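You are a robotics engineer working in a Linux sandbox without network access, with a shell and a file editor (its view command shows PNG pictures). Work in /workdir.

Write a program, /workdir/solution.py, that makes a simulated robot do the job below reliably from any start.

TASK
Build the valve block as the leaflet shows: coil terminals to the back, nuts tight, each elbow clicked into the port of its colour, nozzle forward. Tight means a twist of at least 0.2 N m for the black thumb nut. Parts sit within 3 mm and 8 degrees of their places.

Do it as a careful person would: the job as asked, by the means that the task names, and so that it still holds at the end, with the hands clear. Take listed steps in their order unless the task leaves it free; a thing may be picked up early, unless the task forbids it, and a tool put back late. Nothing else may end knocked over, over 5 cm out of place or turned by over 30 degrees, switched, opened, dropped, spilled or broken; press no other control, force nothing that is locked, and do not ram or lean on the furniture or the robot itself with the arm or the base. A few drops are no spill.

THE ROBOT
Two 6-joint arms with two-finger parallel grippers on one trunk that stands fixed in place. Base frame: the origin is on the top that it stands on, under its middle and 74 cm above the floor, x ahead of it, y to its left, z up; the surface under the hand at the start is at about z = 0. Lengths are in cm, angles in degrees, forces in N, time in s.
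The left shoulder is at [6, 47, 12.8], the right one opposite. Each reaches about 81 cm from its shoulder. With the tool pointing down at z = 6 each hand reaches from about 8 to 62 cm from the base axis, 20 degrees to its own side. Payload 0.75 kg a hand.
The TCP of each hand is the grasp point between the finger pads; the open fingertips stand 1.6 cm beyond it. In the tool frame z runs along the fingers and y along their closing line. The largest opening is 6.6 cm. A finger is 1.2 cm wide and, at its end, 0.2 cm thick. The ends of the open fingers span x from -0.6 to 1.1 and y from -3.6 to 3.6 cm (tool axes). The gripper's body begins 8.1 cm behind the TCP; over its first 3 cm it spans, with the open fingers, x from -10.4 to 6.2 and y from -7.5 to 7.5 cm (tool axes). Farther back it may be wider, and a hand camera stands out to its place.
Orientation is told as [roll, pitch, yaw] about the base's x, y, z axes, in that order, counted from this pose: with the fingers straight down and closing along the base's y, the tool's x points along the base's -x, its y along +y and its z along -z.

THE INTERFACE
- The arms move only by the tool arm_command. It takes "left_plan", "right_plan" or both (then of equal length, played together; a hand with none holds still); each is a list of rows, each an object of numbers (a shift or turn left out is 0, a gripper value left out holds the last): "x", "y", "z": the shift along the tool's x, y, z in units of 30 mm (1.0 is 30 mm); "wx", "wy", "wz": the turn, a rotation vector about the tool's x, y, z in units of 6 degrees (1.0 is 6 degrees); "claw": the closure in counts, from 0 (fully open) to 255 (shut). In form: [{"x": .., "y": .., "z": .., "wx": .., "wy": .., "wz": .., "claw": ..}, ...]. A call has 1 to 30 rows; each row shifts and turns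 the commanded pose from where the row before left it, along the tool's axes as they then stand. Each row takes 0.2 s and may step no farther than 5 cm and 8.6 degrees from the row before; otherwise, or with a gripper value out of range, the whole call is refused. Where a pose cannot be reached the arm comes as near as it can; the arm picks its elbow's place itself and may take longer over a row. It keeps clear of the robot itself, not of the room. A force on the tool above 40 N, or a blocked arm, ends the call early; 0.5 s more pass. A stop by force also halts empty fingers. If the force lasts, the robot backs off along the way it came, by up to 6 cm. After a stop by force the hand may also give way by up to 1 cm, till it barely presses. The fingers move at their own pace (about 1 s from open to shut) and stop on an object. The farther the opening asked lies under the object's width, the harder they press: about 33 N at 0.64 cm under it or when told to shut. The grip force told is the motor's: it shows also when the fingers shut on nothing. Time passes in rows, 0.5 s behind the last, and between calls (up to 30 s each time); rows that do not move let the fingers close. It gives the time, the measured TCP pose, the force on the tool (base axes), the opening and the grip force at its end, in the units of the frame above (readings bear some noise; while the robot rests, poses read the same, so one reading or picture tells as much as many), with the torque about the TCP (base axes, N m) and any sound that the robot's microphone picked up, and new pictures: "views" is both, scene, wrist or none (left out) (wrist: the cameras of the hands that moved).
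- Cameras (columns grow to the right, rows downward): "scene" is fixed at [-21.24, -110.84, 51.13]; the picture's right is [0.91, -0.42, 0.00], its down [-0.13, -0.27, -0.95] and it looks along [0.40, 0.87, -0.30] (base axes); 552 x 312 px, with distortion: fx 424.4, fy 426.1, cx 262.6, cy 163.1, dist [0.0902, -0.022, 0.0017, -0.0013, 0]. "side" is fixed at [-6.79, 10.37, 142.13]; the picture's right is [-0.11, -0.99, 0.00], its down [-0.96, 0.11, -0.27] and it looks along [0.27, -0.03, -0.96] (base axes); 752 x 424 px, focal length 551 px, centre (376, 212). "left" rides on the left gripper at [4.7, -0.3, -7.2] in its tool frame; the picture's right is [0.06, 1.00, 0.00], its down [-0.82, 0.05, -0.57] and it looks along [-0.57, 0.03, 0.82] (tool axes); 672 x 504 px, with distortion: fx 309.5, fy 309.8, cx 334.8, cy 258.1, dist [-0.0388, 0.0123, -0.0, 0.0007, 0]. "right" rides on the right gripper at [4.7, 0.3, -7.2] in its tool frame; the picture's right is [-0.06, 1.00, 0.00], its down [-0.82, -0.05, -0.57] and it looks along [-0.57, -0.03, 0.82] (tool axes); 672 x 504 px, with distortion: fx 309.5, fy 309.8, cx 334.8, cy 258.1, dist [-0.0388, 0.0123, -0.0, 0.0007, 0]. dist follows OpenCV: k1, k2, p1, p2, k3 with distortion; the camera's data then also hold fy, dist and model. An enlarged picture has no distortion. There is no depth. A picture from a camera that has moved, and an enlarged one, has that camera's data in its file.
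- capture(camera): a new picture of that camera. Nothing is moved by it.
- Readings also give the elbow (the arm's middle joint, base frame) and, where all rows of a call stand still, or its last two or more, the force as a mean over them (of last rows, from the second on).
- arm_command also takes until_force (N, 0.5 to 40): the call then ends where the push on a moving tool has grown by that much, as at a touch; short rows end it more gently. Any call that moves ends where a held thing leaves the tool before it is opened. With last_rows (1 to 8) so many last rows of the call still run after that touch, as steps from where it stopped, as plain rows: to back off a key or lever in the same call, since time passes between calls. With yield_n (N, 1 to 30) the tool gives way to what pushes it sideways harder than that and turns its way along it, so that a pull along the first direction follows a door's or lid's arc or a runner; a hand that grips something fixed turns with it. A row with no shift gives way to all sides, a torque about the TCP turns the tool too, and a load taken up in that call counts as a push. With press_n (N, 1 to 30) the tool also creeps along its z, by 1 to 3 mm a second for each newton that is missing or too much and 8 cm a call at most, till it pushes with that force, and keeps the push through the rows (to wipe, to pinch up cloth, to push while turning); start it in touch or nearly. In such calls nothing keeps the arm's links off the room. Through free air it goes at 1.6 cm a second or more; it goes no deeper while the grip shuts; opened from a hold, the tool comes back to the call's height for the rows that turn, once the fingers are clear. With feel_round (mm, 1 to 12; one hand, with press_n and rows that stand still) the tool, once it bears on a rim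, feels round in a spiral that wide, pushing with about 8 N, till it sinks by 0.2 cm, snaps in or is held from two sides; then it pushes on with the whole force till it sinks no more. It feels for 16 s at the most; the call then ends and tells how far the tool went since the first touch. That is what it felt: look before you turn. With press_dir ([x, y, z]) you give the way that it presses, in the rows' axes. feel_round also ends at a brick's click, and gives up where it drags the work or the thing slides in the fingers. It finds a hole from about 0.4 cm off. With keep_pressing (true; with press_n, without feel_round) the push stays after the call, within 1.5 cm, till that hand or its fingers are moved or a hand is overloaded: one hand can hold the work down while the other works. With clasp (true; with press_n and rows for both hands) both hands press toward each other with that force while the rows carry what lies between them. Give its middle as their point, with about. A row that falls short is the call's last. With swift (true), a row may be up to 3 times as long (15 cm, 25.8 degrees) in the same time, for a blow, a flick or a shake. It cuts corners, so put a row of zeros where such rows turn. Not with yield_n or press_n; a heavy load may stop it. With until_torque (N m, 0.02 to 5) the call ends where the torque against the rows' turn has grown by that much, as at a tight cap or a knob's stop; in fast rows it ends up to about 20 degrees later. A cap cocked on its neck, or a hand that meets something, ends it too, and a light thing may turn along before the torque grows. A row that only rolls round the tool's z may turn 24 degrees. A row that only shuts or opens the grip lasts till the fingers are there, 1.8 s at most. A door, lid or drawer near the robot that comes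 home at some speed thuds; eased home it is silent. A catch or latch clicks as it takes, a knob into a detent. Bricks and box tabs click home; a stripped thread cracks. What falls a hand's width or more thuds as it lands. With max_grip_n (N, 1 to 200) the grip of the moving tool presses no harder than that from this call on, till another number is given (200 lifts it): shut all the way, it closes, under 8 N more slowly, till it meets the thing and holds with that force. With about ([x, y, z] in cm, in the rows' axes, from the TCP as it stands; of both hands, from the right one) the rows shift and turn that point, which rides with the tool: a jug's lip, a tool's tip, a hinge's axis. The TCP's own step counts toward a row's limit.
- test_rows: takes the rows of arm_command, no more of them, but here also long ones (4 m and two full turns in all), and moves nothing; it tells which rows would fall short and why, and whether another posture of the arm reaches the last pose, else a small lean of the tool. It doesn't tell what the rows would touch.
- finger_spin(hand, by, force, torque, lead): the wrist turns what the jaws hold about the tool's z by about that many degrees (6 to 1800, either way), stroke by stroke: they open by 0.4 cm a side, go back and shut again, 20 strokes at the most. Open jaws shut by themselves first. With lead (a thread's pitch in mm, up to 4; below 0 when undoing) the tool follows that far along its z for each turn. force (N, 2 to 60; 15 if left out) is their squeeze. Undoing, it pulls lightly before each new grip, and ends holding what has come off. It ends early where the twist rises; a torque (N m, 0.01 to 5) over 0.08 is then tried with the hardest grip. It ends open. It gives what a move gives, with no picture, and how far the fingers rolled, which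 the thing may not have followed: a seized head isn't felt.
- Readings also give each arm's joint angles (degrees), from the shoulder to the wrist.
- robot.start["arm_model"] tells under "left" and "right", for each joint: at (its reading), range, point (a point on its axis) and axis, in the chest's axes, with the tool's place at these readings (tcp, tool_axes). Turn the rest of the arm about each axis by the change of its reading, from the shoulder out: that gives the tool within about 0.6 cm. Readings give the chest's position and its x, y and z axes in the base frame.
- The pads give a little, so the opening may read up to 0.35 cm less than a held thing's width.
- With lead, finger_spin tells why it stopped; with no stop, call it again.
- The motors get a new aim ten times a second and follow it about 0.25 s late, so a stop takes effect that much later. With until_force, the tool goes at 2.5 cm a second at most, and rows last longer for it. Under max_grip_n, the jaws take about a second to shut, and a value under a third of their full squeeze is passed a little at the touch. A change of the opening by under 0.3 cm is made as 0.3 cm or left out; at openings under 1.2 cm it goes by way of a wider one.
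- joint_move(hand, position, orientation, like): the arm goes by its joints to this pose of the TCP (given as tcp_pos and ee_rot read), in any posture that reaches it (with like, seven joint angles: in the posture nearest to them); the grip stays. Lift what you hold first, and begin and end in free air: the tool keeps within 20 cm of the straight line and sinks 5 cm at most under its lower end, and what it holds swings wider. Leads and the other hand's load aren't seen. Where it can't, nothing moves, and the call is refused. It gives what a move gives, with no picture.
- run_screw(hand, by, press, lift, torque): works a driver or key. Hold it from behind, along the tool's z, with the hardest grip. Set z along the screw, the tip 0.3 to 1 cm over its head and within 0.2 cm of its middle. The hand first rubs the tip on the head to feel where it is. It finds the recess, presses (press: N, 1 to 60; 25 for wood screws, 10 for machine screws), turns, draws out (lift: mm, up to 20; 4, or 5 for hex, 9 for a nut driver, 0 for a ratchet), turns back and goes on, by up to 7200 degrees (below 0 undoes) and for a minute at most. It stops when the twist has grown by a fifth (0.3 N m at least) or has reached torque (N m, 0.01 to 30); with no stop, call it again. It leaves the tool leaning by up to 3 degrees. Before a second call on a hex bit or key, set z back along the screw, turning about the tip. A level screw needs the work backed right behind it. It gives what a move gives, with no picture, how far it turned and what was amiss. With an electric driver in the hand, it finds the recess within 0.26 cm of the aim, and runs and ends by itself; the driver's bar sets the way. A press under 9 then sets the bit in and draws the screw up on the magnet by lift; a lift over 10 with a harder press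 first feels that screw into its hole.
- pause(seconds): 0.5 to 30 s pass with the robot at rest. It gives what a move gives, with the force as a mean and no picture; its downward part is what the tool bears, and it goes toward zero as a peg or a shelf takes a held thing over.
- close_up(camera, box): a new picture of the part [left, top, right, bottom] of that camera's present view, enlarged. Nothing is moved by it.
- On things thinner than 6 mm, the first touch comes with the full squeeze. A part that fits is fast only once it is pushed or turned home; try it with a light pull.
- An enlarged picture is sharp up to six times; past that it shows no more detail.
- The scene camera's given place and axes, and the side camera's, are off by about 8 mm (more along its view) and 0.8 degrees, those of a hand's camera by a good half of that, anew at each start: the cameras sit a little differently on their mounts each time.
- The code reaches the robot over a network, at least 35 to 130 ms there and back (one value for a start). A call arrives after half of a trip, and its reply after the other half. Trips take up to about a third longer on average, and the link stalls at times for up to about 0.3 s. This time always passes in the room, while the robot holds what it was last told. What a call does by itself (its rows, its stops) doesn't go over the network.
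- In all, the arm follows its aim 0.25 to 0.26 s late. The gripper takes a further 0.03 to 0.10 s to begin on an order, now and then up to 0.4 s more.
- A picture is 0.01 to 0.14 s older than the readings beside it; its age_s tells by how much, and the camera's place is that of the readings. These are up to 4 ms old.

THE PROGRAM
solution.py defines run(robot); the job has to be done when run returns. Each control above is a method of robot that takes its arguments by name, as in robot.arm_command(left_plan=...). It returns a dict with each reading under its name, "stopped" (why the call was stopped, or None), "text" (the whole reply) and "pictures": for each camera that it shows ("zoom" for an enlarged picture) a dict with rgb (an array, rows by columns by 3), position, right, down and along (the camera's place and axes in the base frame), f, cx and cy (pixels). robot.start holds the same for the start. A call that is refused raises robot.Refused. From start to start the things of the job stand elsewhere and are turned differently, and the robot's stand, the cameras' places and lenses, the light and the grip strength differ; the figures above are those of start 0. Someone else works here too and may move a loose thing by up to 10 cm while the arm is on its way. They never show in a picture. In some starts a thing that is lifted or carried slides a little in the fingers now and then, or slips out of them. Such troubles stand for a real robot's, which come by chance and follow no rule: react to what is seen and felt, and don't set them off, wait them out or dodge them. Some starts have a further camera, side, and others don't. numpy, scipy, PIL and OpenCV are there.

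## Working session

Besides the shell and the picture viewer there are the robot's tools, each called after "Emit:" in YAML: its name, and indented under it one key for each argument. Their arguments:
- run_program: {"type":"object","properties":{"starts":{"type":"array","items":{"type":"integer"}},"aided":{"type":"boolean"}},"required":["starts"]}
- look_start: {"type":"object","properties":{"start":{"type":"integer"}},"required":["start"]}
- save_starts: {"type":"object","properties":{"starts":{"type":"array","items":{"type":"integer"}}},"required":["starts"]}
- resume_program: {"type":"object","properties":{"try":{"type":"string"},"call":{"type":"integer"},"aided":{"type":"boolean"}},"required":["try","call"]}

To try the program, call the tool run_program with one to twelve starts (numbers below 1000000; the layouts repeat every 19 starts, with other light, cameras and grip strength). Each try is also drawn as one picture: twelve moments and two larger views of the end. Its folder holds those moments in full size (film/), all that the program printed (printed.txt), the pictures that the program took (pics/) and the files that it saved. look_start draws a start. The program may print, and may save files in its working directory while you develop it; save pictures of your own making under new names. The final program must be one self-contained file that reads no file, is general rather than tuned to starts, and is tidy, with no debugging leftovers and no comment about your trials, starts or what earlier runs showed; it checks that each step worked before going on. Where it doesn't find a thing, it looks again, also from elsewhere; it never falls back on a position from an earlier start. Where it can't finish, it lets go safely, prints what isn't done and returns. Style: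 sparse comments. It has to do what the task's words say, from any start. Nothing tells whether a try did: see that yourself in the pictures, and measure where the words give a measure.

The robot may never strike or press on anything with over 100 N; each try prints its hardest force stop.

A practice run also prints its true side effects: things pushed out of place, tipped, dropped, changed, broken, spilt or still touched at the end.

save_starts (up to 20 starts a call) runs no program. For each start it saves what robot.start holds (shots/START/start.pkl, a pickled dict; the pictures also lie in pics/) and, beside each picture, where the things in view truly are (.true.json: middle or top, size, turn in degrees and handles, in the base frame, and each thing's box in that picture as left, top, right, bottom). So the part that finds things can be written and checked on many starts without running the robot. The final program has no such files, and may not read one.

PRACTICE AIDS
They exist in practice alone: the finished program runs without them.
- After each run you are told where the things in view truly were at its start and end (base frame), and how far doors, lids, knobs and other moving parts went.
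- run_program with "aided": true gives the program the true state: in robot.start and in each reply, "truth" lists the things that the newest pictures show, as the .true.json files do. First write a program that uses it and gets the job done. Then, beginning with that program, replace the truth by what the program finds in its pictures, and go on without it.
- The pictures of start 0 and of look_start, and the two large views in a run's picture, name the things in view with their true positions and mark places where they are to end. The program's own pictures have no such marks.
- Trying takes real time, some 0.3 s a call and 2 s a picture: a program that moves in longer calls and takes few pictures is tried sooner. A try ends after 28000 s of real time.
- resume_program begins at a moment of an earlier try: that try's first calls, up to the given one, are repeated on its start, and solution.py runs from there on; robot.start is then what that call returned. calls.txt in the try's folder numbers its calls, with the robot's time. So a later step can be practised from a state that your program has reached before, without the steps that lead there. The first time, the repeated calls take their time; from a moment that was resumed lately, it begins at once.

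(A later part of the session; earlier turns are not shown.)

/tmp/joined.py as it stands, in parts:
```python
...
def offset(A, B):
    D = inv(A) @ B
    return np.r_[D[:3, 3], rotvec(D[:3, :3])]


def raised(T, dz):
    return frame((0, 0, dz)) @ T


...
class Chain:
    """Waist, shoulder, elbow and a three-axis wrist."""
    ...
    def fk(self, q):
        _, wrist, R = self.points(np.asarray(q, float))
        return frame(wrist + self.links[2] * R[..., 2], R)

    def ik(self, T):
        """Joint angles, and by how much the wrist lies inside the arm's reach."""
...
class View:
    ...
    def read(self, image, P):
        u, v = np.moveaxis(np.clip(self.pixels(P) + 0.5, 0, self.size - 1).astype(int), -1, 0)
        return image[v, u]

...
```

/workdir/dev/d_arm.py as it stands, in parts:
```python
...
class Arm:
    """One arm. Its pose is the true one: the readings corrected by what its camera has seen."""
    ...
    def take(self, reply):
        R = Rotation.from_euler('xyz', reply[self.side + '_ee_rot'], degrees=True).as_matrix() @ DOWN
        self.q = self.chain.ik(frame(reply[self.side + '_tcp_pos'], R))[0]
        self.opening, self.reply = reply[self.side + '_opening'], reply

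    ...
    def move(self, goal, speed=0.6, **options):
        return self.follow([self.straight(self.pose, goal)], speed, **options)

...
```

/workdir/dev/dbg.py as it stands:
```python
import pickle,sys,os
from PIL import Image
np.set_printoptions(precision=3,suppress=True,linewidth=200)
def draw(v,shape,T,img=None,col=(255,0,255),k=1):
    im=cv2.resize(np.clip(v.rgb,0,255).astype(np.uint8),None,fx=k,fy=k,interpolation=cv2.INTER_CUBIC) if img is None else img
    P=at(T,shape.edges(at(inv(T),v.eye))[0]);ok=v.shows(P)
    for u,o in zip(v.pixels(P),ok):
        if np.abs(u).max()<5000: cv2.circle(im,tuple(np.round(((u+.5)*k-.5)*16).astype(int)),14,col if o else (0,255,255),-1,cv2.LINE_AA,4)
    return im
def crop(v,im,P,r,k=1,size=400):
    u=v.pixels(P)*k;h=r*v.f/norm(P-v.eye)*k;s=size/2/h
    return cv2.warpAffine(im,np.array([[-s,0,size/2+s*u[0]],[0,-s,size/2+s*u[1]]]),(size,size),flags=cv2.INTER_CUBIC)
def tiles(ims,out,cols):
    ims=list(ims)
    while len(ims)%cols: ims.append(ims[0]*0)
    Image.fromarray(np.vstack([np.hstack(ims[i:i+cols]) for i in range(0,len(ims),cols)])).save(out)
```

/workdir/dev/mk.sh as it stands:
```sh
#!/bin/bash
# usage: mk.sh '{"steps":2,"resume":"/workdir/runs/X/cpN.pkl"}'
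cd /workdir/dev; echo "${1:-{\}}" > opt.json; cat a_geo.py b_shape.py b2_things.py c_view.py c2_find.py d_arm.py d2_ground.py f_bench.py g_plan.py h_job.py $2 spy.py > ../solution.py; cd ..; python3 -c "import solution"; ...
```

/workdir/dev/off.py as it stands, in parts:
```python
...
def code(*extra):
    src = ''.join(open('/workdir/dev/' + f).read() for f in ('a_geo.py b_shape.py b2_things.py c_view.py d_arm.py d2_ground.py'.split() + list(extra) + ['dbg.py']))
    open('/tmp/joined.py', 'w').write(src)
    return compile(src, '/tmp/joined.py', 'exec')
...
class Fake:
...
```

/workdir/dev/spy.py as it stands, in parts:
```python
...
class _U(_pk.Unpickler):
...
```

Emit:
run_program:
  starts: [1]

```text
start 1: the program crashed; ended at 271 s after 168 calls; force stops 0; side effects: none; picture: runs/017_start1/film.png
truly, at the start (base frame, cm): valve plunger middle [26.5, 33.8, 1.4], turned -108.0 degrees; valve coil middle [25.3, 18.4, 1.4], turned -55.0 degrees; valve plunger middle [30.5, 39.3, 1.4], turned 126.0 degrees; valve coil middle [31.3, 15.9, 1.4], turned -78.0 degrees; valve plunger middle [15.7, 8.2, 1.4], turned 39.0 degrees; valve coil middle [23.6, 27.7, 1.4], turned 110.0 degrees; valve plunger middle [21.3, 22.9, 1.4], turned 137.0 degrees; valve coil middle [12.1, 33.2, 1.4], turned 133.0 degrees; clamp bar middle [21.4, -1.9, 0.5], turned -97.0 degrees; red hose elbow middle [50.0, -24.5, 0.8], turned -163.0 degrees; yellow hose elbow middle [28.2, -18.5, 0.8], turned 64.0 degrees; green hose elbow middle [29.3, -39.4, 0.8], turned 141.0 degrees; blue hose elbow middle [46.0, -31.2, 0.8], turned 111.0 degrees; black thumb nut middle [31.2, -26.2, 0.8], turned -132.0 degrees; black thumb nut middle [23.0, -22.1, 0.8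], turned -179.0 degrees; air manifold middle [31.4, 0.0, 4.6], turned -90.0 degrees
truly, at the end (base frame, cm): valve plunger middle [31.9, -2.0, 4.4], turned -105.0 degrees; valve coil middle [25.3, 18.4, 1.4], turned -55.0 degrees; valve plunger middle [31.9, -6.0, 4.4], turned 100.0 degrees; valve coil middle [31.3, 15.9, 1.4], turned -78.0 degrees; valve plunger middle [31.9, 6.0, 4.4], turned 80.0 degrees; valve coil middle [23.6, 27.7, 1.4], turned 110.0 degrees; valve plunger middle [32.0, 2.0, 4.4], turned 121.0 degrees; valve coil middle [12.4, 33.5, 1.4], turned 133.0 degrees; clamp bar middle [21.4, -1.9, 0.5], turned -97.0 degrees; red hose elbow middle [50.0, -24.5, 0.8], turned -163.0 degrees; yellow hose elbow middle [28.2, -18.5, 0.8], turned 64.0 degrees; green hose elbow middle [29.3, -39.4, 0.8], turned 141.0 degrees; blue hose elbow middle [46.0, -31.2, 0.8], turned 111.0 degrees; black thumb nut middle [31.2, -26.2, 0.8], turned -132.0 degrees; black thumb nut middle [23.0, -22.1, 0.8], turned -179.0 degrees; air manifold middle [31.4, 0.0, 4.6], turned -90.0 degrees
Traceback (most recent call last):
  File "solution.py", line 1344, in run
    try: _run(Spy(robot))
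         ~~~~^^^^^^^^^^^^
  File "solution.py", line 1287, in run
    job.build()
    ~~~~~~~~~^^
  File "solution.py", line 1277, in build
    self.advance(kind)
    ~~~~~~~~~~~~^^^^^^
  File "solution.py", line 1269, in advance
    arm, hold, width = self.pick(plan)
                       ~~~~~~~~~^^^^^^
  File "solution.py", line 1198, in pick
    raise Trouble('the fingers did not get the %s' % kind.name)
<run_path>.Trouble: the fingers did not get the coil
```

```bash
cd /workdir/runs/017_start1; ls | tr '\n' ' '; grep '#' spy.txt; tail -12 spy.txt | cut -c1-260; tail -3 calls.txt | cut -c1-200
```

```text
calls.txt cp100.pkl cp135.pkl cp157.pkl cp54.pkl cp75.pkl film film.png pics printed.txt solution.py spy.txt v060.jpg v065.jpg v067.jpg v068.jpg v075.jpg v080.jpg v085.jpg v087.jpg v088.jpg v100.jpg v105.jpg v110.jpg v112.jpg v113.jpg v135.jpg v140.jpg v145.jpg v148.jpg v149.jpg v157.jpg v162.jpg views.pkl    # 54 === checkpoint plunger
   # 58 inspect plunger [15.88  8.16  1.35] 0.8 [0.29] [ 0.07 -0.06 -0.01  0.04 -0.17 -7.34]
   # 58 pick left cost 0.91 tilt 0.17
   # 60 hover 0.69 [ -0.05  -0.02  -0.04  -0.48   0.22 -10.15]
   # 61 at part [-0.08 -0.35 -0.07 -0.05  0.02  0.33]
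   # 63 gripped [ 0.03 -0.03  0.03 -0.06  0.22  0.33] 0.87 1.02
   # 65 in hand 0.78 [ 0.04  0.02 -0.13 -0.2   0.3   0.01]
   # 67 in hand 0.73 [-0.    0.    0.   -0.03 -0.01  0.01]
   # 68 target 0.87 239 [-0.02  0.03  0.   -0.01  0.12 -0.  ]
   # 69 top [-0.16 -0.08  0.03] [0.01 0.05 0.06]
   # 70 settled [-0.05 -0.02 -0.02] [-0.27  0.04 -0.43]
   # 71 peck [-0.02 -0.07 -0.69]
   # 72 release [-0.   -0.07  0.07  0.01 -0.05  0.07]
   # 75 left 0.39 [ 0.06  0.07 -0.27  0.56 -0.16  0.62]
   # 75 === checkpoint plunger
   # 78 inspect plunger [21.48 22.88  1.35] 0.94 [0.88] [-0.04 -0.02 -0.12  0.08  0.3  14.62]
   # 78 pick left cost 0.39 tilt 0.31
   # 80 hover 0.63 [ 0.   -0.02  0.08  0.44  0.3   6.96]
   # 81 at part [-0.03 -0.16  0.05 -0.36 -0.48  0.13]
   # 83 gripped [ 0.02  0.05  0.05 -0.05 -0.18 -0.88] 0.87 1.02
   # 85 in hand 0.73 [ 0.01  0.02 -0.01  0.3  -0.94  0.  ]
   # 87 in hand 0.7 [ 0.01 -0.    0.1  -0.36 -0.03 -0.03]
   # 88 target 0.85 217 [ 0.03  0.03  0.02  0.06  0.12 -0.05]
   # 89 top [-0.14 -0.29  0.37] [-0.29 -0.25  0.17]
   # 95 settled [-0.04  0.13 -0.15] [-1.1   0.43 -0.  ]
   # 96 peck [-0.14 -0.07 -0.64]
   # 97 release [ 0.   -0.1   0.1   0.11 -0.14 -0.24]
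   # 100 left 0.36 [-0.07 -0.12 -0.28 -0.93  2.31  2.6 ]
   # 100 === checkpoint plunger
   # 103 inspect plunger [26.6  33.72  1.35] 0.96 [0.92] [ 0.03  0.01 -0.14 -0.38  0.   16.7 ]
   # 103 pick left cost 0.66 tilt 10.23
   # 105 hover 0.79 [ 0.08 -0.04 -0.02  0.2  -0.41  2.25]
   # 106 at part [ 0.36 -0.1   0.25  0.15  0.22 -0.18]
   # 108 gripped [-0.03  0.03 -0.11 -0.08 -1.38 -0.08] 0.87 1.02
   # 110 in hand 0.78 [ 0.06  0.02 -0.08 -0.81 -0.02  0.19]
   # 112 in hand 0.65 [ 0.01  0.   -0.02  0.09 -0.09  0.04]
   # 113 target 0.87 387 [ 0.07  0.06  0.03 -0.04  0.28 -0.01]
   # 114 top [-0.53 -0.21 -0.24] [-0.23 -0.02  0.55]
   # 118 settled [0.04 0.04 0.01] [-0.    0.07  0.25]
   # 119 peck [ 0.14 -0.13 -0.21]
   # 120 top [-0.1   0.11 -0.29] [-0.26  0.36 -0.05]
   # 124 settled [ 0.03 -0.03  0.02] [ 0.14  0.07 -0.05]
   # 125 peck [ 0.29 -0.23 -0.05]
   # 126 top [-0.11  0.08 -0.45] [-0.16  0.47 -0.05]
   # 130 settled [ 0.   -0.01  0.07] [ 0.15 -0.13 -0.05]
   # 131 peck [ 0.05 -0.06 -0.38]
   # 132 release [ 0.   -0.03  0.06  0.04  0.18 -0.14]
   # 135 left 0.29 [-0.01  0.04 -0.19 -0.17 -0.42  0.02]
   # 135 === checkpoint plunger
   # 138 inspect plunger [30.52 39.28  1.35] 0.9 [0.84] [ 0.04  0.02 -0.09  0.11  0.36 -3.4 ]
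   # 138 pick left cost 1.13 tilt 9.62
   # 140 hover 0.75 [ 0.12 -0.03 -0.11 -0.01 -0.66  0.59]
   # 141 at part [ 0.24 -0.08  0.15 -0.03  0.26  0.32]
   # 143 gripped [-0.04 -0.07 -0.03 -0.44 -0.65 -0.07] 0.87 1.02
   # 145 in hand 0.79 [ 0.17  0.02 -0.08 -0.78  0.08  0.17]
   # 148 in hand 0.71 [ 0.04  0.    0.08  0.45 -0.23 -0.07]
   # 149 target 0.85 178 [0.08 0.08 0.03 0.12 0.14 0.02]
   # 150 top [-0.45 -0.17  0.55] [ 0.08 -0.27  0.19]
   # 152 settled [ 0.01 -0.01 -0.03] [ 0.06 -0.18  0.19]
   # 153 peck [-0.04 -0.08 -0.9 ]
   # 154 release [ 0.02 -0.1   0.27  0.04 -0.07 -0.  ]
   # 157 left 0.27 [-0.07 -0.11 -0.14 -0.78  1.43  0.69]
   # 157 === checkpoint coil
   # 160 inspect coil [12.2  33.11  1.4 ] 0.73 [0.73 0.66 0.77 0.71 0.17] [-0.08 -0.    0.11 -0.44  0.57 -1.86]
   # 160 pick left cost 6.05 tilt 0.72
   # 162 hover 0.75 [-0.01  0.05 -0.05  0.33 -0.3  -0.02]
   # 163 at part [ 0.42 -0.23 -0.12 -0.16  0.05 -0.13]
   # 166 gripped [ 0.03  0.02  0.05  0.02 -0.76 -0.13] 3.25 2.8
   # 160 pick left cost 6.05 tilt 0.72
161 263.0 advance>pick>travel>follow>play arm_command {'left_plan': 9} [12.91, 33.88, 6.6] [-0.6, 0.7, -47.7] [2.3, -2.7, 1.6] 3.81 left joints allow a turn about the tool's z of: [190.0, -160.0]
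162 None advance>pick>look>look close_up {'camera': 'left'} 
   # 162 hover 0.75 [-0.01  0.05 -0.05  0.33 -0.3  -0.02]
163 264.6 advance>pick>move>follow>play arm_command {'left_plan': 5} [12.49, 33.88, 3.64] [0.2, 1.9, -48.0] [0.0, -0.1, 2.2] 3.81 left hand out of reach, approached as far as the arm can: row 4 (row 4: the arm would meet the robot's body; short by 0.4 cm and 0
   # 163 at part [ 0.42 -0.23 -0.12 -0.16  0.05 -0.13]
164 265.5 advance>pick>settle>play arm_command {'left_plan': 2} [12.79, 33.68, 3.47] [0.0, 1.0, -48.0] [-1.4, -1.1, 1.1] 3.81 left joints allow a turn about the tool's z of: [50.0, 0.0]
165 266.5 advance>pick>settle>play arm_command {'left_plan': 2} [12.92, 33.76, 3.46] [0.0, 1.1, -48.0] [-0.8, -1.7, 1.1] 3.81 left joints allow a turn about the tool's z of: [50.0, 0.0]
166 267.7 advance>pick>grip arm_command {'left_plan': 1} [12.93, 33.78, 3.45] [-0.1, 1.1, -48.1] [-2.2, -0.4, 3.3] 3.25 left joints allow a turn about the tool's z of: [50.0, 0.0]
   # 166 gripped [ 0.03  0.02  0.05  0.02 -0.76 -0.13] 3.25 2.8
167 269.8 advance>pick>grip arm_command {'left_plan': 1} [12.92, 33.76, 3.46] [-0.2, 1.1, -48.1] [-1.1, -0.7, -0.1] 3.84 left joints allow a turn about the tool's z of: [50.0, 0.0]
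168 271.3 advance>pick>move>follow>play arm_command {'left_plan': 5} [12.89, 34.14, 6.36] [0.3, 1.4, -48.0] [0.3, -0.5, -3.2] 3.84 left joints allow a turn about the tool's z of: [190.0, -160.0]
166 267.7 s arm_command
167 269.8 s arm_command
168 271.3 s arm_command
```

```bash
cd /workdir; cat > mv.py <<'E'
import sys,glob
from PIL import Image,ImageDraw
d=glob.glob('/workdir/runs/%s*'%sys.argv[1])[0];cols=int(sys.argv[2]);w=int(sys.argv[3]);ims=[]
for n in sys.argv[4:]:
    im=Image.open('%s/v%03d.jpg'%(d,int(n))).convert('RGB');im=im.resize((w,w*3//4),Image.LANCZOS);ImageDraw.Draw(im).text((3,3),n,fill=(255,255,0));ims.append(im)
o=Image.new('RGB',(cols*w,-(-len(ims)//cols)*(w*3//4)))
for i,im in enumerate(ims):o.paste(im,(i%cols*w,i//cols*(w*3//4)))
o.save('/tmp/a.png')
E
python3 mv.py 017 3 440 105 110 113 135 157 162; sed -n '/^11[4-9] /p;/^12[0-9] /p;/^13[0-2] /p' runs/017_start1/spy.txt | cut -c1-150 | sed 's/advance>put>insert>//; s/arm_command//'
```

```text
114 199.6 move>follow>play  {'left_plan': 3} [32.1, -1.64, 9.21] [0.9, -9.8, -16.7] [1.1, -4.9, 1.0] 0.87 left joints al
115 200.6 settle>play  {'left_plan': 2} [32.71, -1.27, 9.2] [1.0, -9.6, -15.9] [1.4, -1.3, -0.3] 0.87 left joints allow 
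116 201.5 settle>play  {'left_plan': 2} [32.6, -1.31, 9.2] [0.8, -9.3, -15.8] [-0.6, 0.1, -1.1] 0.87 left joints allow a
117 202.5 settle>play  {'left_plan': 2} [32.63, -1.48, 9.3] [0.4, -9.5, -16.5] [1.2, -4.4, -1.1] 0.87 left joints allow 
118 203.5 settle>play  {'left_plan': 2} [32.67, -1.38, 9.45] [0.6, -9.7, -16.4] [3.1, -4.7, -0.9] 0.87 left joints allow
119 205.1 move>follow>play  {'left_plan': 5} [32.74, -1.53, 8.93] [0.4, -10.5, -16.3] [0.0, -0.6, 4.8] 0.87 left joints 
120 206.3 move>follow>play  {'left_plan': 3} [32.67, -1.33, 9.16] [0.8, -9.4, -16.1] [-3.8, 6.0, -0.5] 0.87 left joints 
121 207.3 settle>play  {'left_plan': 2} [32.91, -1.38, 9.32] [0.8, -10.0, -16.2] [-1.5, 2.0, -1.9] 0.87 left joints allo
122 208.2 settle>play  {'left_plan': 2} [32.78, -1.37, 9.33] [0.7, -9.6, -16.1] [1.0, -3.2, -1.3] 0.87 left joints allow
123 209.2 settle>play  {'left_plan': 2} [32.74, -1.33, 9.35] [0.7, -9.5, -16.1] [2.2, -2.2, -0.7] 0.87 left joints allow
124 210.2 settle>play  {'left_plan': 2} [32.78, -1.44, 9.46] [0.4, -9.7, -16.1] [-0.4, 2.7, -2.3] 0.87 left joints allow
125 211.9 move>follow>play  {'left_plan': 5} [32.9, -1.61, 9.08] [0.0, -10.4, -16.0] [0.0, -0.4, 5.6] 0.87 left joints a
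126 213.1 move>follow>play  {'left_plan': 3} [32.6, -1.25, 8.99] [0.7, -9.3, -16.1] [1.5, -1.4, -2.6] 0.87 left joints a
127 214.0 settle>play  {'left_plan': 2} [32.77, -1.47, 9.44] [0.0, -10.2, -16.1] [2.8, -5.3, -1.0] 0.87 left joints allo
128 215.0 settle>play  {'left_plan': 2} [32.68, -1.17, 9.48] [0.8, -9.7, -16.2] [0.0, 0.2, -1.5] 0.87 left joints allow 
129 215.9 settle>play  {'left_plan': 2} [32.58, -1.23, 9.47] [0.5, -9.5, -16.1] [-0.1, 1.9, -2.2] 0.87 left joints allow
130 216.9 settle>play  {'left_plan': 2} [32.69, -1.31, 9.51] [0.4, -9.9, -16.1] [-0.2, 0.9, -1.0] 0.87 left joints allow
131 218.4 move>follow>play  {'left_plan': 5} [32.66, -1.44, 8.75] [0.0, -10.5, -16.2] [-0.3, 0.2, 2.3] 0.87 left joints 
132 219.8 move>follow>play  {'left_plan': 4} [32.64, -1.46, 7.78] [0.5, -9.6, -16.0] [-1.2, 3.3, 0.9] 0.87 left joints a
```

View /tmp/a.png

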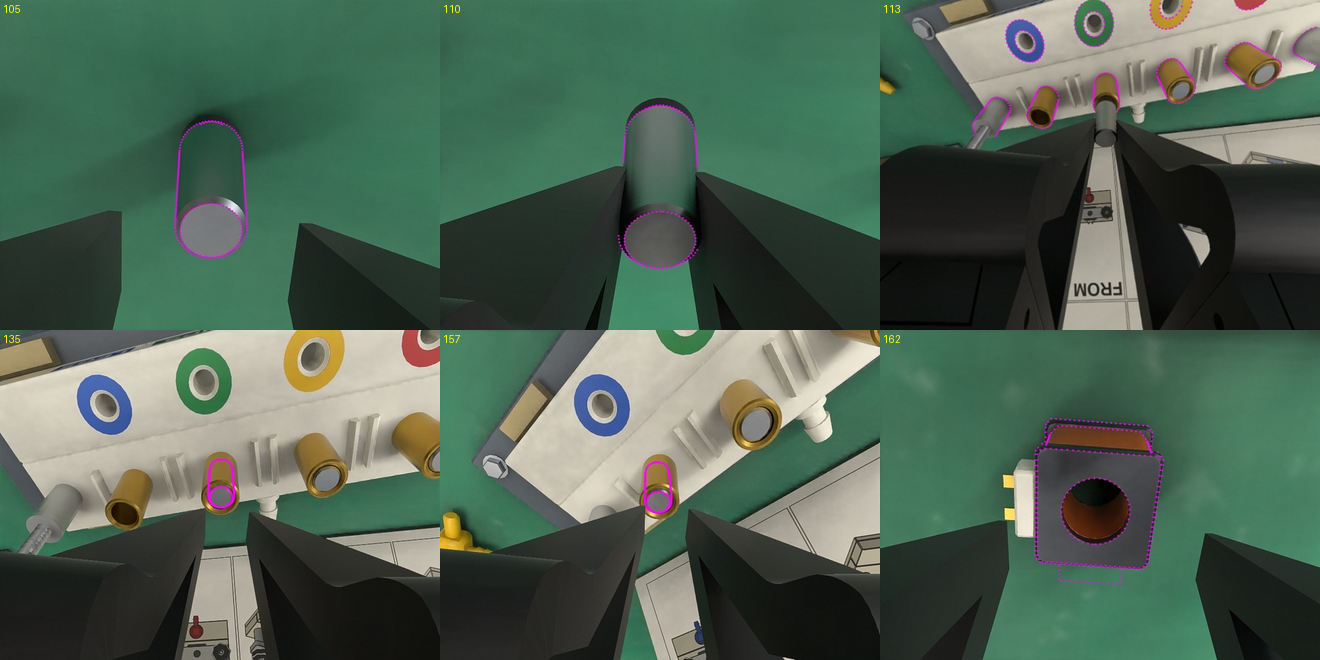

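```bash
cd /workdir/dev; cat e3.py e4.py | cut -c1-220; for d in ../runs/009* ../runs/010* ../runs/011*; do echo $d; head -c 1500 $d/printed.txt; done
```

```text
CAL={'left':np.array([-0.115,-0.026,0.288,-0.294,-2.165,1.342,-0.281,0.401,0.273,-0.05,0.157,0.12,.57]),'right':np.array([-0.075,-0.024,-0.262,0.536,0.51,-0.971,0.338,0.076,-0.338,-0.129,-0.022,-0.069,-.452])}
def camT(p): return frame(p['position'],Rot.from_matrix(np.c_[p['right'],p['down'],p['along']]).as_matrix())
def run(robot):
    L=Arm(robot,'left');R=Arm(robot,'right');log=[]
    for a in(L,R): a.mount=inv(a.T)@camT(robot.start['pictures'][a.h])
    def true_cam(a):
        x=CAL[a.h];return frame([-x[12],0,0])@a.k.fk(a.q+x[:6])@a.mount@frame(x[6:9],rot(np.radians(x[9:12])))
    def snap(a,tag,P=None,z=3,c=None):
        a.play([a.cmd]*2)
        if P is not None:
            p=at(inv(true_cam(a)),P);c=p[:2]/p[2]*310+[335,258]
        c=np.clip(c,[336/z,252/z],[672-336/z,504-252/z])
        r=robot.close_up(camera=a.h,box=[float(v) for v in(c[0]-336/z,c[1]-252/z,c[0]+336/z,c[1]+252/z)])
        log.append(dict(tag=tag,h=a.h,z=z,T=a.T,q=a.q,C=true_cam(a),pic=r['pictures']['zoom'],op=a.r[a.h+'_opening']))
    def views(a,tag,P,yaws,z=4,h=5,back=(0,)):
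        P=np.array(P,float)
        a.go(tool([P[0],P[1],14],yaws[0]))
        for y in yaws:
            for b in back:
                a.go(tool(P+[0,0,h]+rz(y)@[b,0,0],y));snap(a,tag,P,z)
        a.go(tool([P[0],P[1],14],0))
    R.go(tool([30,-35,22]))
    views(L,'plunger',[15.7,8.2,1.4],[0,-90],5,5,(3.5,0,-4))
    views(L,'coil',[25.3,18.4,1.4],[35,-10,-55,-100,-145],3,6,(1,-4))
    views(L,'tube',[32.25,6,5.7],[0],5,6,(4.7,0))
    views(L,'port',[28.95,6,3],[0],5,9,(4.7,0))
    views(L,'stud',[32.25,9.6,7.5],[0],5,5,(2,-4))
    views(L,'bar',[22.6,7.7,.9],[0,-90],4,6,(3,-3))
    L.go(tool([22,15,15]))
    for w in(6.6,4,2.8,1.6,1.0,0):
        L.grip(w);snap(L,'fing',None,1,[336,252]);snap(L,'fing',None,2,[336,220])
    L.grip(6.6)
    L.go(tool([22,20,15],-90))
    views(R,'elbow',[28.2,-18.5,.8],[0,45,90,135,-45],4,6,(2,-4))
    views(R,'nut',[23,-22.1,.8],[0,90],4,6,(4,-3))
    views(R,'rack',[36.7,-26.7,2],[0],1.5,9,(2,-4))
    R.go(tool([22,-5,16],0));R.grip(2.8)
    L.go(tool([22,25,16],-90));L.go(tool([22,27,16],-90,-50))
    for y in(0,45,90):
        R.go(tool([22,-5,16],y));snap(L,'body',[22,-5,24],1.5);snap(L,'tip',[22,-5,18],4)
    pickle.dump(log,open('log.pkl','wb'))
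import pickle
RAW=[]
SLACK=np.array([.3,.45,.35,.2,.25,.35])
class A:
    def __init__(s,robot,h):
        s.robot=robot;s.h=h;s.k=Chain(robot.start['arm_model'][h],robot.start['chest position']);s.r=robot.start;s.lag=np.zeros(6);s.n=0
    @property
    def T(s): return frame(s.r[s.h+'_tcp_pos'],Rotation.from_euler('xyz',s.r[s.h+'_ee_rot'],degrees=True).as_matrix()@DOWN)
    @property
    def q(s): return s.k.ik(s.T)[0]
    def play(s,qs):
        T=s.k.fk(s.q+s.lag);rows=[]
        for q in qs:
            N=s.k.fk(q);d=offset(T,N)/[3,3,3,6,6,6];rows.append(dict(zip(('x','y','z','wx','wy','wz'),map(float,d))));T=N
        s.r=s.robot.arm_command(**{s.h+'_plan':rows});s.n+=1
        RAW.append((qs[-1],s.q,len(qs),s.r['left_force'],s.r['t']))
        s.raw=qs[-1]-s.q;s.lag=np.clip(s.raw,-SLACK,SLACK)
    def go(s,T):
        q=s.k.ik(T)[0];q0=s.q+s.lag;q=q+SLACK*np.sign(q-s.q)
        n=min(30,int(np.abs(q-q0).max()/3)+2);s.play([q0+(q-q0)*i/n for i in range(1,n+1)])
    def trim(s,T,mode,tol=.03):
        out=[]
        for it in range(10):
            e=T[:3,3]-s.T[:3,3];out.append(norm(e[:2]))
            if norm(e[:2])<tol and abs(e[2])<.15: break
            q=s.q
            if mode=='cart':
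                s.play([s.k.ik(frame(e*np.array([1,1,.5]))@s.k.fk(q+s.lag))[0]]);s.lag=s.raw;continue
            J=np.array([np.r_[(s.k.fk(q+.01*u)-s.k.fk(q))[:3,3],rotvec(s.k.fk(q+.01*u)[:3,:3]@s.k.fk(q)[:3,:3].T)]/.01 for u in np.eye(6)]).T
            E=np.r_[e,rotvec(T[:3,:3]@s.T[:3,:3].T)]/[tol,tol,.12,.7,.7,.7];Jw=J/np.array([tol,tol,.12,.7,.7,.7])[:,None]
            best=None
            noise=dict(a=.1,b=.1,c=.2,all=0)[mode]
            for use in itertools.product((0,1),repeat=6):
                u=np.array(use,bool)
                if not u.any() or mode=='all' and not u.all(): continue
                d=np.zeros(6);d[u]=np.linalg.lstsq(Jw[:,u],E,rcond=None)[0]
                c=((Jw@d-E)**2).sum()+((Jw[:,u]*noise)**2).sum()
                if best is None or c<best[0]: best=c,d
            d=best[1];k=dict(a=1,b=.7,c=1,all=1)[mode]
            edge=np.where(np.sign(d)*s.raw>SLACK*k,s.lag,np.sign(d)*SLACK*k)
            s.play([q+np.where(d!=0,d+edge,s.lag*.6)]*2)
        s.lag=np.clip(s.lag,-SLACK,SLACK)
        return out
def run(robot):
    a=A(robot,'left');rng=np.random.default_rng(0);log=[]
    for c in ([30,5,10],[41,3,10],[25,15,7]):
        for mode in('cart','all','a','b','c'):
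            for i in range(4):
                T=tool(c+rng.normal(size=3)*[1,1,.1]);a.go(raised(T,1.5));a.go(T);o=a.trim(T,mode);T1=a.T
                a.go(raised(T1,-.4));log.append((c,mode,o,(a.T-T1)[:3,3]))
                pickle.dump((log,RAW),open('log.pkl','wb'))
../runs/009_start0
../runs/010_start0
Traceback (most recent call last):
  File "solution.py", line 634, in run
    arm.travel(tool((x,y*arm.sign,28),yaw*arm.sign),job.ground,6.62)
    ~~~~~~~~~~^^^^^^^^^^^^^^^^^^^^^^^^^^^^^^^^^^^^^^^^^^^^^^^^^^^^^^
  File "solution.py", line 527, in travel
    raise Trouble('the %s arm did not get to its pose: %s' % (self.side, self.reply['stopped']))
<run_path>.Trouble: the left arm did not get to its pose: None
../runs/011_start0
Traceback (most recent call last):
  File "solution.py", line 684, in run
    def run(robot): _run(Spy(robot))
                    ~~~~^^^^^^^^^^^^
  File "solution.py", line 634, in run
    arm.travel(tool((x,y*arm.sign,28),yaw*arm.sign),job.ground,6.62)
    ~~~~~~~~~~^^^^^^^^^^^^^^^^^^^^^^^^^^^^^^^^^^^^^^^^^^^^^^^^^^^^^^
  File "solution.py", line 527, in travel
    raise Trouble('the %s arm did not get to its pose: %s' % (self.side, self.reply['stopped']))
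<run_path>.Trouble: the left arm did not get to its pose: None
```

```bash
cd /workdir/dev; cat > x1.py <<'E'

def run(robot):
    import pickle
    arm=Arm.__new__(Arm);arm.robot,arm.side=robot,'left'
    job=_U(open('/workdir/runs/017_start1/cp100.pkl','rb')).load();arm=job.arms[0];arm.take(robot.start)
    arm.move(raised(arm.pose,4));log=[]
    cmd=[arm.q+arm.lag]
    def go(qs,tag):
        P=arm.chain.fk(np.vstack([cmd[0]]+list(qs)))
        rows=[dict(zip(('x','y','z','wx','wy','wz'),(offset(A,B)/[3,3,3,6,6,6]).tolist())) for A,B in zip(P,P[1:])]
        arm.take(robot.arm_command(left_plan=rows));cmd[0]=qs[-1];log.append((tag,qs[-1],arm.q,arm.reply['left_joint angles'],arm.reply['left_force']))
    c=cmd[0].copy()
    for k in list(range(1,9))+list(range(7,-9,-1))+list(range(-7,1)): go([c+.15*k]*2,'stair')
    for i in range(3): go([c]*2,'rest')
    rng=np.random.default_rng(0)
    for i in range(8):
        go([c+rng.choice([-2,2],6)]*3,'away');go([c]*3,'back')
    for i in range(8):
        s=rng.choice([-2,2],6);go([c+s]*3,'away');go([c+s*t for t in np.linspace(1,0,12)**2],'slow')
    for i in range(8):
        s=rng.choice([-2,2],6);go([c+s]*3,'away');go([c+a*(-1)**n for n,a in enumerate(np.linspace(1.2,0,14)) for _ in range(2)],'ring')
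    pickle.dump(log,open('log.pkl','wb'))
E
./mk.sh '{}' x1.py
```

```text
(no output)
```

Emit:
resume_program:
  try: "017_start1"
  call: 113

```text
start 1: the program crashed; ended at 286 s after 70 calls; force stops 0; side effects: vb plunger0 is still touched; picture: runs/018_start1/film.png
truly, at the start (base frame, cm): valve plunger middle [26.5, 33.8, 1.4], turned -108.0 degrees; valve coil middle [25.3, 18.4, 1.4], turned -55.0 degrees; valve plunger middle [30.5, 39.3, 1.4], turned 126.0 degrees; valve coil middle [31.3, 15.9, 1.4], turned -78.0 degrees; valve plunger middle [15.7, 8.2, 1.4], turned 39.0 degrees; valve coil middle [23.6, 27.7, 1.4], turned 110.0 degrees; valve plunger middle [21.3, 22.9, 1.4], turned 137.0 degrees; valve coil middle [12.1, 33.2, 1.4], turned 133.0 degrees; clamp bar middle [21.4, -1.9, 0.5], turned -97.0 degrees; red hose elbow middle [50.0, -24.5, 0.8], turned -163.0 degrees; yellow hose elbow middle [28.2, -18.5, 0.8], turned 64.0 degrees; green hose elbow middle [29.3, -39.4, 0.8], turned 141.0 degrees; blue hose elbow middle [46.0, -31.2, 0.8], turned 111.0 degrees; black thumb nut middle [31.2, -26.2, 0.8], turned -132.0 degrees; black thumb nut middle [23.0, -22.1, 0.8], turned -179.0 degrees; air manifold middle [31.4, 0.0, 4.6], turned -90.0 degrees
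truly, at the end (base frame, cm): valve plunger middle [30.7, -3.9, 12.6], turned -99.0 degrees; valve coil middle [25.3, 18.4, 1.4], turned -55.0 degrees; valve plunger middle [30.5, 39.3, 1.4], turned 126.0 degrees; valve coil middle [31.3, 15.9, 1.4], turned -78.0 degrees; valve plunger middle [31.9, 6.0, 4.4], turned 80.0 degrees; valve coil middle [23.6, 27.7, 1.4], turned 110.0 degrees; valve plunger middle [32.0, 2.0, 4.4], turned 121.0 degrees; valve coil middle [12.1, 33.2, 1.4], turned 133.0 degrees; clamp bar middle [21.4, -1.9, 0.5], turned -97.0 degrees; red hose elbow middle [50.0, -24.5, 0.8], turned -163.0 degrees; yellow hose elbow middle [28.2, -18.5, 0.8], turned 64.0 degrees; green hose elbow middle [29.3, -39.4, 0.8], turned 141.0 degrees; blue hose elbow middle [46.0, -31.2, 0.8], turned 111.0 degrees; black thumb nut middle [31.2, -26.2, 0.8], turned -132.0 degrees; black thumb nut middle [23.0, -22.1, 0.8], turned -179.0 degrees; air manifold middle [31.4, 0.0, 4.6], turned -90.0 degrees
Traceback (most recent call last):
  File "solution.py", line 1366, in run
    try: _run(Spy(robot))
         ~~~~^^^^^^^^^^^^
  File "solution.py", line 1308, in run
    s=rng.choice([-2,2],6);go([c+s]*3,'away');go([c+a*(-1)**n for n,a in enumerate(np.linspace(1.2,0,14)) for _ in range(2)],'ring')
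                                              ~~^^^^^^^^^^^^^^^^^^^^^^^^^^^^^^^^^^^^^^^^^^^^^^^^^^^^^^^^^^^^^^^^^^^^^^^^^^^^^^^^^^^^
  File "solution.py", line 1298, in go
    arm.take(robot.arm_command(left_plan=rows));cmd[0]=qs[-1];log.append((tag,qs[-1],arm.q,arm.reply['left_joint angles'],arm.reply['left_force']))
             ~~~~~~~~~~~~~~~~~^^^^^^^^^^^^^^^^
  File "solution.py", line 1322, in call
    r = getattr(s.robot, name)(**k); s.n += 1
Refused: row 1 steps farther than a row can; nothing moved
```

```bash
cd /workdir/dev; sed -i 's/\[-2,2\]/[-1.5,1.5]/g; s/np.linspace(1.2,0,14)/np.linspace(.9,0,14)/' x1.py; ./mk.sh '{}' x1.py
```

```text
(no output)
```

Emit:
resume_program:
  try: "017_start1"
  call: 113

```text
start 1: the program ran to its end; ended at 343 s after 84 calls; force stops 0; side effects: vb plunger0 is still touched; picture: runs/019_start1/film.png
truly, at the start (base frame, cm): valve plunger middle [26.5, 33.8, 1.4], turned -108.0 degrees; valve coil middle [25.3, 18.4, 1.4], turned -55.0 degrees; valve plunger middle [30.5, 39.3, 1.4], turned 126.0 degrees; valve coil middle [31.3, 15.9, 1.4], turned -78.0 degrees; valve plunger middle [15.7, 8.2, 1.4], turned 39.0 degrees; valve coil middle [23.6, 27.7, 1.4], turned 110.0 degrees; valve plunger middle [21.3, 22.9, 1.4], turned 137.0 degrees; valve coil middle [12.1, 33.2, 1.4], turned 133.0 degrees; clamp bar middle [21.4, -1.9, 0.5], turned -97.0 degrees; red hose elbow middle [50.0, -24.5, 0.8], turned -163.0 degrees; yellow hose elbow middle [28.2, -18.5, 0.8], turned 64.0 degrees; green hose elbow middle [29.3, -39.4, 0.8], turned 141.0 degrees; blue hose elbow middle [46.0, -31.2, 0.8], turned 111.0 degrees; black thumb nut middle [31.2, -26.2, 0.8], turned -132.0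 degrees; black thumb nut middle [23.0, -22.1, 0.8], turned -179.0 degrees; air manifold middle [31.4, 0.0, 4.6], turned -90.0 degrees
truly, at the end (base frame, cm): valve plunger middle [31.2, -1.9, 10.0], turned -95.0 degrees; valve coil middle [25.3, 18.4, 1.4], turned -55.0 degrees; valve plunger middle [30.5, 39.3, 1.4], turned 126.0 degrees; valve coil middle [31.3, 15.9, 1.4], turned -78.0 degrees; valve plunger middle [31.9, 6.0, 4.4], turned 80.0 degrees; valve coil middle [23.6, 27.7, 1.4], turned 110.0 degrees; valve plunger middle [32.0, 2.0, 4.4], turned 121.0 degrees; valve coil middle [12.1, 33.2, 1.4], turned 133.0 degrees; clamp bar middle [21.4, -1.9, 0.5], turned -97.0 degrees; red hose elbow middle [50.0, -24.5, 0.8], turned -163.0 degrees; yellow hose elbow middle [28.2, -18.5, 0.8], turned 64.0 degrees; green hose elbow middle [29.3, -39.4, 0.8], turned 141.0 degrees; blue hose elbow middle [46.0, -31.2, 0.8], turned 111.0 degrees; black thumb nut middle [31.2, -26.2, 0.8], turned -132.0 degrees; black thumb nut middle [23.0, -22.1, 0.8], turned -179.0 degrees; air manifold middle [31.4, 0.0, 4.6], turned -90.0 degrees
```

```bash
cd /workdir; python3 - <<'E'
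import pickle,numpy as np
np.set_printoptions(precision=2,suppress=True,linewidth=200)
L=pickle.load(open('runs/019_start1/log.pkl','rb'));c=L[34][1];print(c)
for t,cmd,q,j,f in L:
    if t!='away': print(t,'%.2f'%(cmd-c)[0],q-c)
    else: print('   from',np.sign(cmd-c).astype(int),q-cmd,end=' ')
E
```

```text
[-64.48  38.52  50.45   8.24  86.6  -48.07]
stair 0.15 [-0.31  0.78 -0.24  0.21  0.39  0.06]
stair 0.30 [-0.31  0.92 -0.35  0.19  0.65  0.08]
stair 0.45 [-0.32  0.89 -0.15  0.47  0.48  0.11]
stair 0.60 [-0.33  1.31 -0.2   0.57  0.96  0.17]
stair 0.75 [-0.18  1.36 -0.23  0.85  0.93  0.29]
stair 0.90 [ 0.05  1.49 -0.17  0.82  1.11  0.61]
stair 1.05 [0.25 1.56 0.3  0.86 1.02 0.84]
stair 1.20 [0.46 1.8  0.15 0.84 1.46 1.07]
stair 1.05 [0.45 1.88 0.22 0.98 1.47 1.03]
stair 0.90 [0.46 1.91 0.16 0.84 1.49 1.06]
stair 0.75 [ 0.47  1.94 -0.02  0.77  1.43  1.09]
stair 0.60 [0.45 1.85 0.08 0.5  1.13 0.98]
stair 0.45 [ 0.31  1.86 -0.39  0.47  0.56  0.86]
stair 0.30 [ 0.08  1.81 -0.42  0.26  0.87  0.68]
stair 0.15 [ 0.05  1.84 -0.52  0.21  0.3   0.63]
stair 0.00 [-0.14  1.92 -0.67  0.03  0.05  0.36]
stair -0.15 [-0.4   1.78 -0.4   0.05 -0.19  0.17]
stair -0.30 [-0.45  1.79 -0.67 -0.44 -0.    0.11]
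stair -0.45 [-0.46  1.5  -0.61 -0.61 -0.4   0.03]
stair -0.60 [-0.78  1.49 -1.37 -0.52  0.17 -0.1 ]
stair -0.75 [-0.96  1.27 -1.41 -0.65 -0.46 -0.45]
stair -0.90 [-1.22  1.23 -1.33 -0.63 -0.45 -0.71]
stair -1.05 [-1.25  1.1  -1.38 -0.8  -0.76 -0.81]
stair -1.20 [-1.5   0.88 -1.39 -1.22 -1.02 -1.09]
stair -1.05 [-1.48  0.92 -1.66 -0.94 -0.78 -1.07]
stair -0.90 [-1.49  0.8  -1.47 -0.95 -0.71 -1.08]
stair -0.75 [-1.51  0.81 -1.46 -0.79 -0.09 -1.02]
stair -0.60 [-1.4   0.78 -1.07 -0.78 -0.74 -0.96]
stair -0.45 [-1.24  0.73 -0.97 -0.67 -0.67 -0.71]
stair -0.30 [-1.16  0.78 -0.98 -0.32  0.14 -0.55]
stair -0.15 [-0.89  0.77 -0.47 -0.4  -0.47 -0.35]
stair 0.00 [-0.79  0.84 -0.55 -0.02  0.12 -0.27]
rest 0.00 [-0.79  0.84 -0.55 -0.02  0.12 -0.27]
rest 0.00 [-0.78  0.83 -0.5  -0.02  0.08 -0.26]
rest 0.00 [-0.77  0.84 -0.53 -0.02  0.09 -0.25]
   from [ 1  1  1 -1 -1 -1] [-0.71  0.46 -0.74  0.01 -0.03  0.47] back 0.00 [-0.31  2.01 -0.57 -0.1   0.54 -0.39]
   from [-1 -1 -1  1  1  1] [-0.21  1.9   0.04 -0.29 -0.13 -0.3 ] back 0.00 [-0.58  0.57 -0.33  0.06  0.2   0.53]
   from [1 1 1 1 1 1] [-0.46  0.53 -0.83 -0.26 -0.01  0.04] back 0.00 [-0.38  1.95 -0.8   0.28  0.54  0.72]
   from [ 1  1 -1  1  1 -1] [-0.45  0.62 -0.36 -0.3   0.24  0.53] back 0.00 [-0.45  2.08 -1.25  0.28  0.34 -0.11]
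   from [-1  1  1 -1  1  1] [-0.34  0.44 -0.66  0.27 -0.17 -0.09] back 0.00 [-0.5   2.02 -1.01  0.02  0.12  0.62]
   from [ 1 -1 -1  1 -1  1] [-0.63  2.37 -1.01 -0.01  0.52 -0.15] back 0.00 [-0.38  0.88 -0.79  0.22 -0.05  0.42]
   from [-1 -1 -1 -1 -1 -1] [-0.36  2.19 -0.38  0.    0.23  0.35] back 0.00 [-0.46  0.74 -0.96 -0.28  0.04 -0.16]
   from [-1 -1 -1  1  1  1] [-0.38  2.16 -0.26  0.06  0.13 -0.3 ] back 0.00 [-0.57  0.73 -1.14  0.07  0.26  0.72]
   from [-1  1  1 -1 -1  1] [-0.18  0.78 -1.47 -0.08  0.44 -0.06] slow 0.00 [-0.77  2.11 -0.48 -0.01  0.36  0.5 ]
   from [ 1  1 -1  1  1  1] [-0.52  0.68 -0.3  -0.34  0.12 -0.27] slow 0.00 [-0.19  1.99 -0.91  0.11  0.17  0.32]
   from [ 1  1  1 -1  1 -1] [-0.6   0.56 -0.75  0.01 -0.07  0.48] slow 0.00 [-0.16  2.03 -0.6   0.03  0.35  0.04]
   from [ 1  1  1  1 -1 -1] [-0.57  0.59 -1.03 -0.2   0.24  0.78] slow 0.00 [-0.14  1.96 -0.29  0.12 -0.08 -0.1 ]
   from [-1 -1  1  1 -1  1] [-0.36  2.11 -1.01 -0.16  0.36 -0.05] slow 0.00 [-0.83  0.71 -0.3   0.33  0.18  0.53]
   from [ 1 -1  1  1 -1 -1] [-0.66  2.05 -0.9   0.13  0.08  0.53] slow 0.00 [-0.15  0.55 -0.4  -0.03  0.23 -0.12]
   from [ 1  1  1 -1  1 -1] [-0.63  0.62 -0.8   0.04  0.43  0.47] slow 0.00 [-0.22  1.97 -0.04  0.1   0.11 -0.3 ]
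   from [-1  1 -1 -1  1  1] [-0.24  0.45  0.36  0.04 -0.17 -0.23] slow 0.00 [-0.65  1.91 -0.55 -0.29  0.46  0.68]
   from [-1 -1 -1  1 -1  1] [-0.31  2.   -0.12 -0.09  0.2  -0.1 ] ring 0.00 [-0.44  1.26 -0.35 -0.01 -0.08  0.19]
   from [-1 -1  1  1 -1 -1] [-0.33  1.67 -0.3  -0.15 -0.16  0.56] ring 0.00 [-0.33  0.9   0.11 -0.01 -0.18  0.19]
   from [ 1 -1  1 -1  1 -1] [-0.7   1.86 -0.58  0.25 -0.08  0.47] ring 0.00 [-0.35  1.1  -0.05 -0.23 -0.18  0.39]
   from [ 1  1  1 -1  1 -1] [-0.58  0.37 -0.46  0.06  0.05  0.49] ring 0.00 [-0.37  1.    0.04 -0.08 -0.15  0.26]
   from [ 1 -1  1 -1  1 -1] [-0.63  1.88 -0.45  0.25 -0.24  0.62] ring 0.00 [-0.44  0.91  0.04  0.13  0.04  0.08]
   from [ 1  1  1 -1  1  1] [-0.51  0.36 -0.77  0.13  0.   -0.02] ring 0.00 [-0.43  1.33 -0.15 -0.24  0.3   0.11]
   from [ 1 -1  1  1 -1 -1] [-0.42  2.   -0.84 -0.12  0.39  0.71] ring 0.00 [-0.31  0.96 -0.11 -0.16  0.11  0.25]
   from [ 1 -1  1  1  1  1] [-0.38  1.8  -0.34 -0.3  -0.24  0.03] ring 0.00 [-0.27  1.12  0.36 -0.17 -0.24  0.31]
```

```bash
cd /workdir/dev; python3 - <<'E'
s=open('x1.py').read()
a=s.index("    for k in list(range(1,9))")
s=s[:a]+'''    T=[arm.chain.fk(c)]
    def down(d,n,tag,**k):
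        qs=[]
        for i in range(n): T[0]=raised(T[0],-d);qs.append(arm.chain.ik(T[0])[0])
        go(qs,tag)
    down(.1,8,'pre')
    for d,n in((1e-4,1),(.003,1),(.003,6),(.02,1),(.1,1),(.02,8)):
        for i in range(10): down(d,n,'%g x%d'%(d,n))
    pickle.dump(log,open('log.pkl','wb'))
'''
open('x1.py','w').write(s)
E
./mk.sh '{}' x1.py
```

```text
(no output)
```

Emit:
resume_program:
  try: "017_start1"
  call: 113

```text
start 1: the program ran to its end; ended at 271 s after 62 calls; force stops 0; side effects: vb plunger0 is still touched; picture: runs/020_start1/film.png
truly, at the start (base frame, cm): valve plunger middle [26.5, 33.8, 1.4], turned -108.0 degrees; valve coil middle [25.3, 18.4, 1.4], turned -55.0 degrees; valve plunger middle [30.5, 39.3, 1.4], turned 126.0 degrees; valve coil middle [31.3, 15.9, 1.4], turned -78.0 degrees; valve plunger middle [15.7, 8.2, 1.4], turned 39.0 degrees; valve coil middle [23.6, 27.7, 1.4], turned 110.0 degrees; valve plunger middle [21.3, 22.9, 1.4], turned 137.0 degrees; valve coil middle [12.1, 33.2, 1.4], turned 133.0 degrees; clamp bar middle [21.4, -1.9, 0.5], turned -97.0 degrees; red hose elbow middle [50.0, -24.5, 0.8], turned -163.0 degrees; yellow hose elbow middle [28.2, -18.5, 0.8], turned 64.0 degrees; green hose elbow middle [29.3, -39.4, 0.8], turned 141.0 degrees; blue hose elbow middle [46.0, -31.2, 0.8], turned 111.0 degrees; black thumb nut middle [31.2, -26.2, 0.8], turned -132.0 degrees; black thumb nut middle [23.0, -22.1, 0.8], turned -179.0 degrees; air manifold middle [31.4, 0.0, 4.6], turned -90.0 degrees
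truly, at the end (base frame, cm): valve plunger middle [31.3, -2.3, 7.8], turned -96.0 degrees; valve coil middle [25.3, 18.4, 1.4], turned -55.0 degrees; valve plunger middle [30.5, 39.3, 1.4], turned 126.0 degrees; valve coil middle [31.3, 15.9, 1.4], turned -78.0 degrees; valve plunger middle [31.9, 6.0, 4.4], turned 80.0 degrees; valve coil middle [23.6, 27.7, 1.4], turned 110.0 degrees; valve plunger middle [32.0, 2.0, 4.4], turned 121.0 degrees; valve coil middle [12.1, 33.2, 1.4], turned 133.0 degrees; clamp bar middle [21.4, -1.9, 0.5], turned -97.0 degrees; red hose elbow middle [50.0, -24.5, 0.8], turned -163.0 degrees; yellow hose elbow middle [28.2, -18.5, 0.8], turned 64.0 degrees; green hose elbow middle [29.3, -39.4, 0.8], turned 141.0 degrees; blue hose elbow middle [46.0, -31.2, 0.8], turned 111.0 degrees; black thumb nut middle [31.2, -26.2, 0.8], turned -132.0 degrees; black thumb nut middle [23.0, -22.1, 0.8], turned -179.0 degrees; air manifold middle [31.4, 0.0, 4.6], turned -90.0 degrees
```

```bash
cd /workdir/dev; cat > /tmp/t.py <<'E'
from off import *
exec(code())
S=Fake(1).start;ch=Chain(S['arm_model']['left'],S['chest position'])
L=pickle.load(open('../runs/020_start1/log.pkl','rb'))
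for tag,g in itertools.groupby(L[1:],lambda l:l[0]):
    g=list(g);E=np.array([l[2]-l[1] for l in g]);X=np.array([(ch.fk(l[2])-ch.fk(l[1]))[:3,3] for l in g])
    print(tag,'mean',E.mean(0).round(2),'sd',E.std(0).round(2),'cart mm',(X.mean(0)*10).round(1),(X.std(0)*10).round(1));print('   q2',E[:,2].round(2),'q4',E[:,4].round(2))
E
PYTHONPATH=. python3 /tmp/t.py
```

```text
Traceback (most recent call last):
  File "/tmp/t.py", line 2, in <module>
    exec(code())
    ~~~~^^^^^^^^
  File "/tmp/joined.py", line 4, in <module>
    import cv2
ModuleNotFoundError: No module named 'cv2'
```

```bash
cd /workdir/dev; cp /tmp/t.py t16.py; python3 t16.py
```

```text
0.0001 x1 mean [-0.34  0.5  -0.52  0.14 -0.08 -0.06] sd [0.02 0.03 0.08 0.02 0.05 0.04] cart mm [-1.6 -3.2 -1.8] [0.2 0.1 0.4]
   q2 [-0.65 -0.59 -0.52 -0.46 -0.57 -0.62 -0.53 -0.47 -0.43 -0.4 ] q4 [-0.03 -0.08 -0.12 -0.15 -0.04  0.01 -0.03 -0.08 -0.11 -0.14]
0.003 x1 mean [-0.39  0.56 -0.46  0.14 -0.04 -0.08] sd [0.01 0.05 0.08 0.03 0.08 0.01] cart mm [-2.2 -3.1 -2.7] [0.1 0.  0.1]
   q2 [-0.36 -0.3  -0.48 -0.45 -0.57 -0.53 -0.52 -0.51 -0.44 -0.43] q4 [-0.16 -0.2  -0.04 -0.06  0.05  0.03  0.02  0.01 -0.01 -0.02]
0.003 x6 mean [-0.41  0.57 -0.44  0.14  0.07  0.  ] sd [0.02 0.04 0.07 0.04 0.08 0.02] cart mm [-2.5 -2.8 -3. ] [0.2 0.1 0.1]
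   q2 [-0.33 -0.46 -0.39 -0.38 -0.51 -0.5  -0.51 -0.39 -0.4  -0.55] q4 [-0.08  0.05 -0.01 -0.    0.12  0.13  0.14  0.07  0.08  0.23]
0.02 x1 mean [-0.45  0.63 -0.71  0.14  0.27  0.05] sd [0.01 0.03 0.13 0.04 0.09 0.06] cart mm [-2.7 -3.2 -2.2] [0.2 0.3 0.5]
   q2 [-0.54 -0.56 -0.58 -0.6  -0.64 -0.77 -0.74 -0.88 -0.92 -0.83] q4 [0.24 0.2  0.22 0.24 0.19 0.28 0.27 0.42 0.45 0.21]
0.1 x1 mean [-0.46  0.65 -0.84  0.11  0.26  0.22] sd [0.02 0.04 0.14 0.02 0.11 0.07] cart mm [-2.7 -3.8 -1.6] [0.2 0.2 0.5]
   q2 [-1.12 -0.87 -0.66 -0.88 -0.73 -0.86 -0.9  -1.   -0.75 -0.66] q4 [0.5  0.34 0.1  0.29 0.16 0.27 0.24 0.35 0.19 0.2 ]
0.02 x8 mean [-0.46  0.49 -0.96  0.09  0.29  0.48] sd [0.02 0.05 0.2  0.01 0.13 0.09] cart mm [-2.5 -4.2  0.6] [0.4 0.4 1.2]
   q2 [-0.88 -0.65 -0.91 -0.82 -0.94 -0.77 -0.98 -1.25 -1.12 -1.32] q4 [0.21 0.16 0.27 0.16 0.19 0.19 0.42 0.53 0.45 0.34]
```

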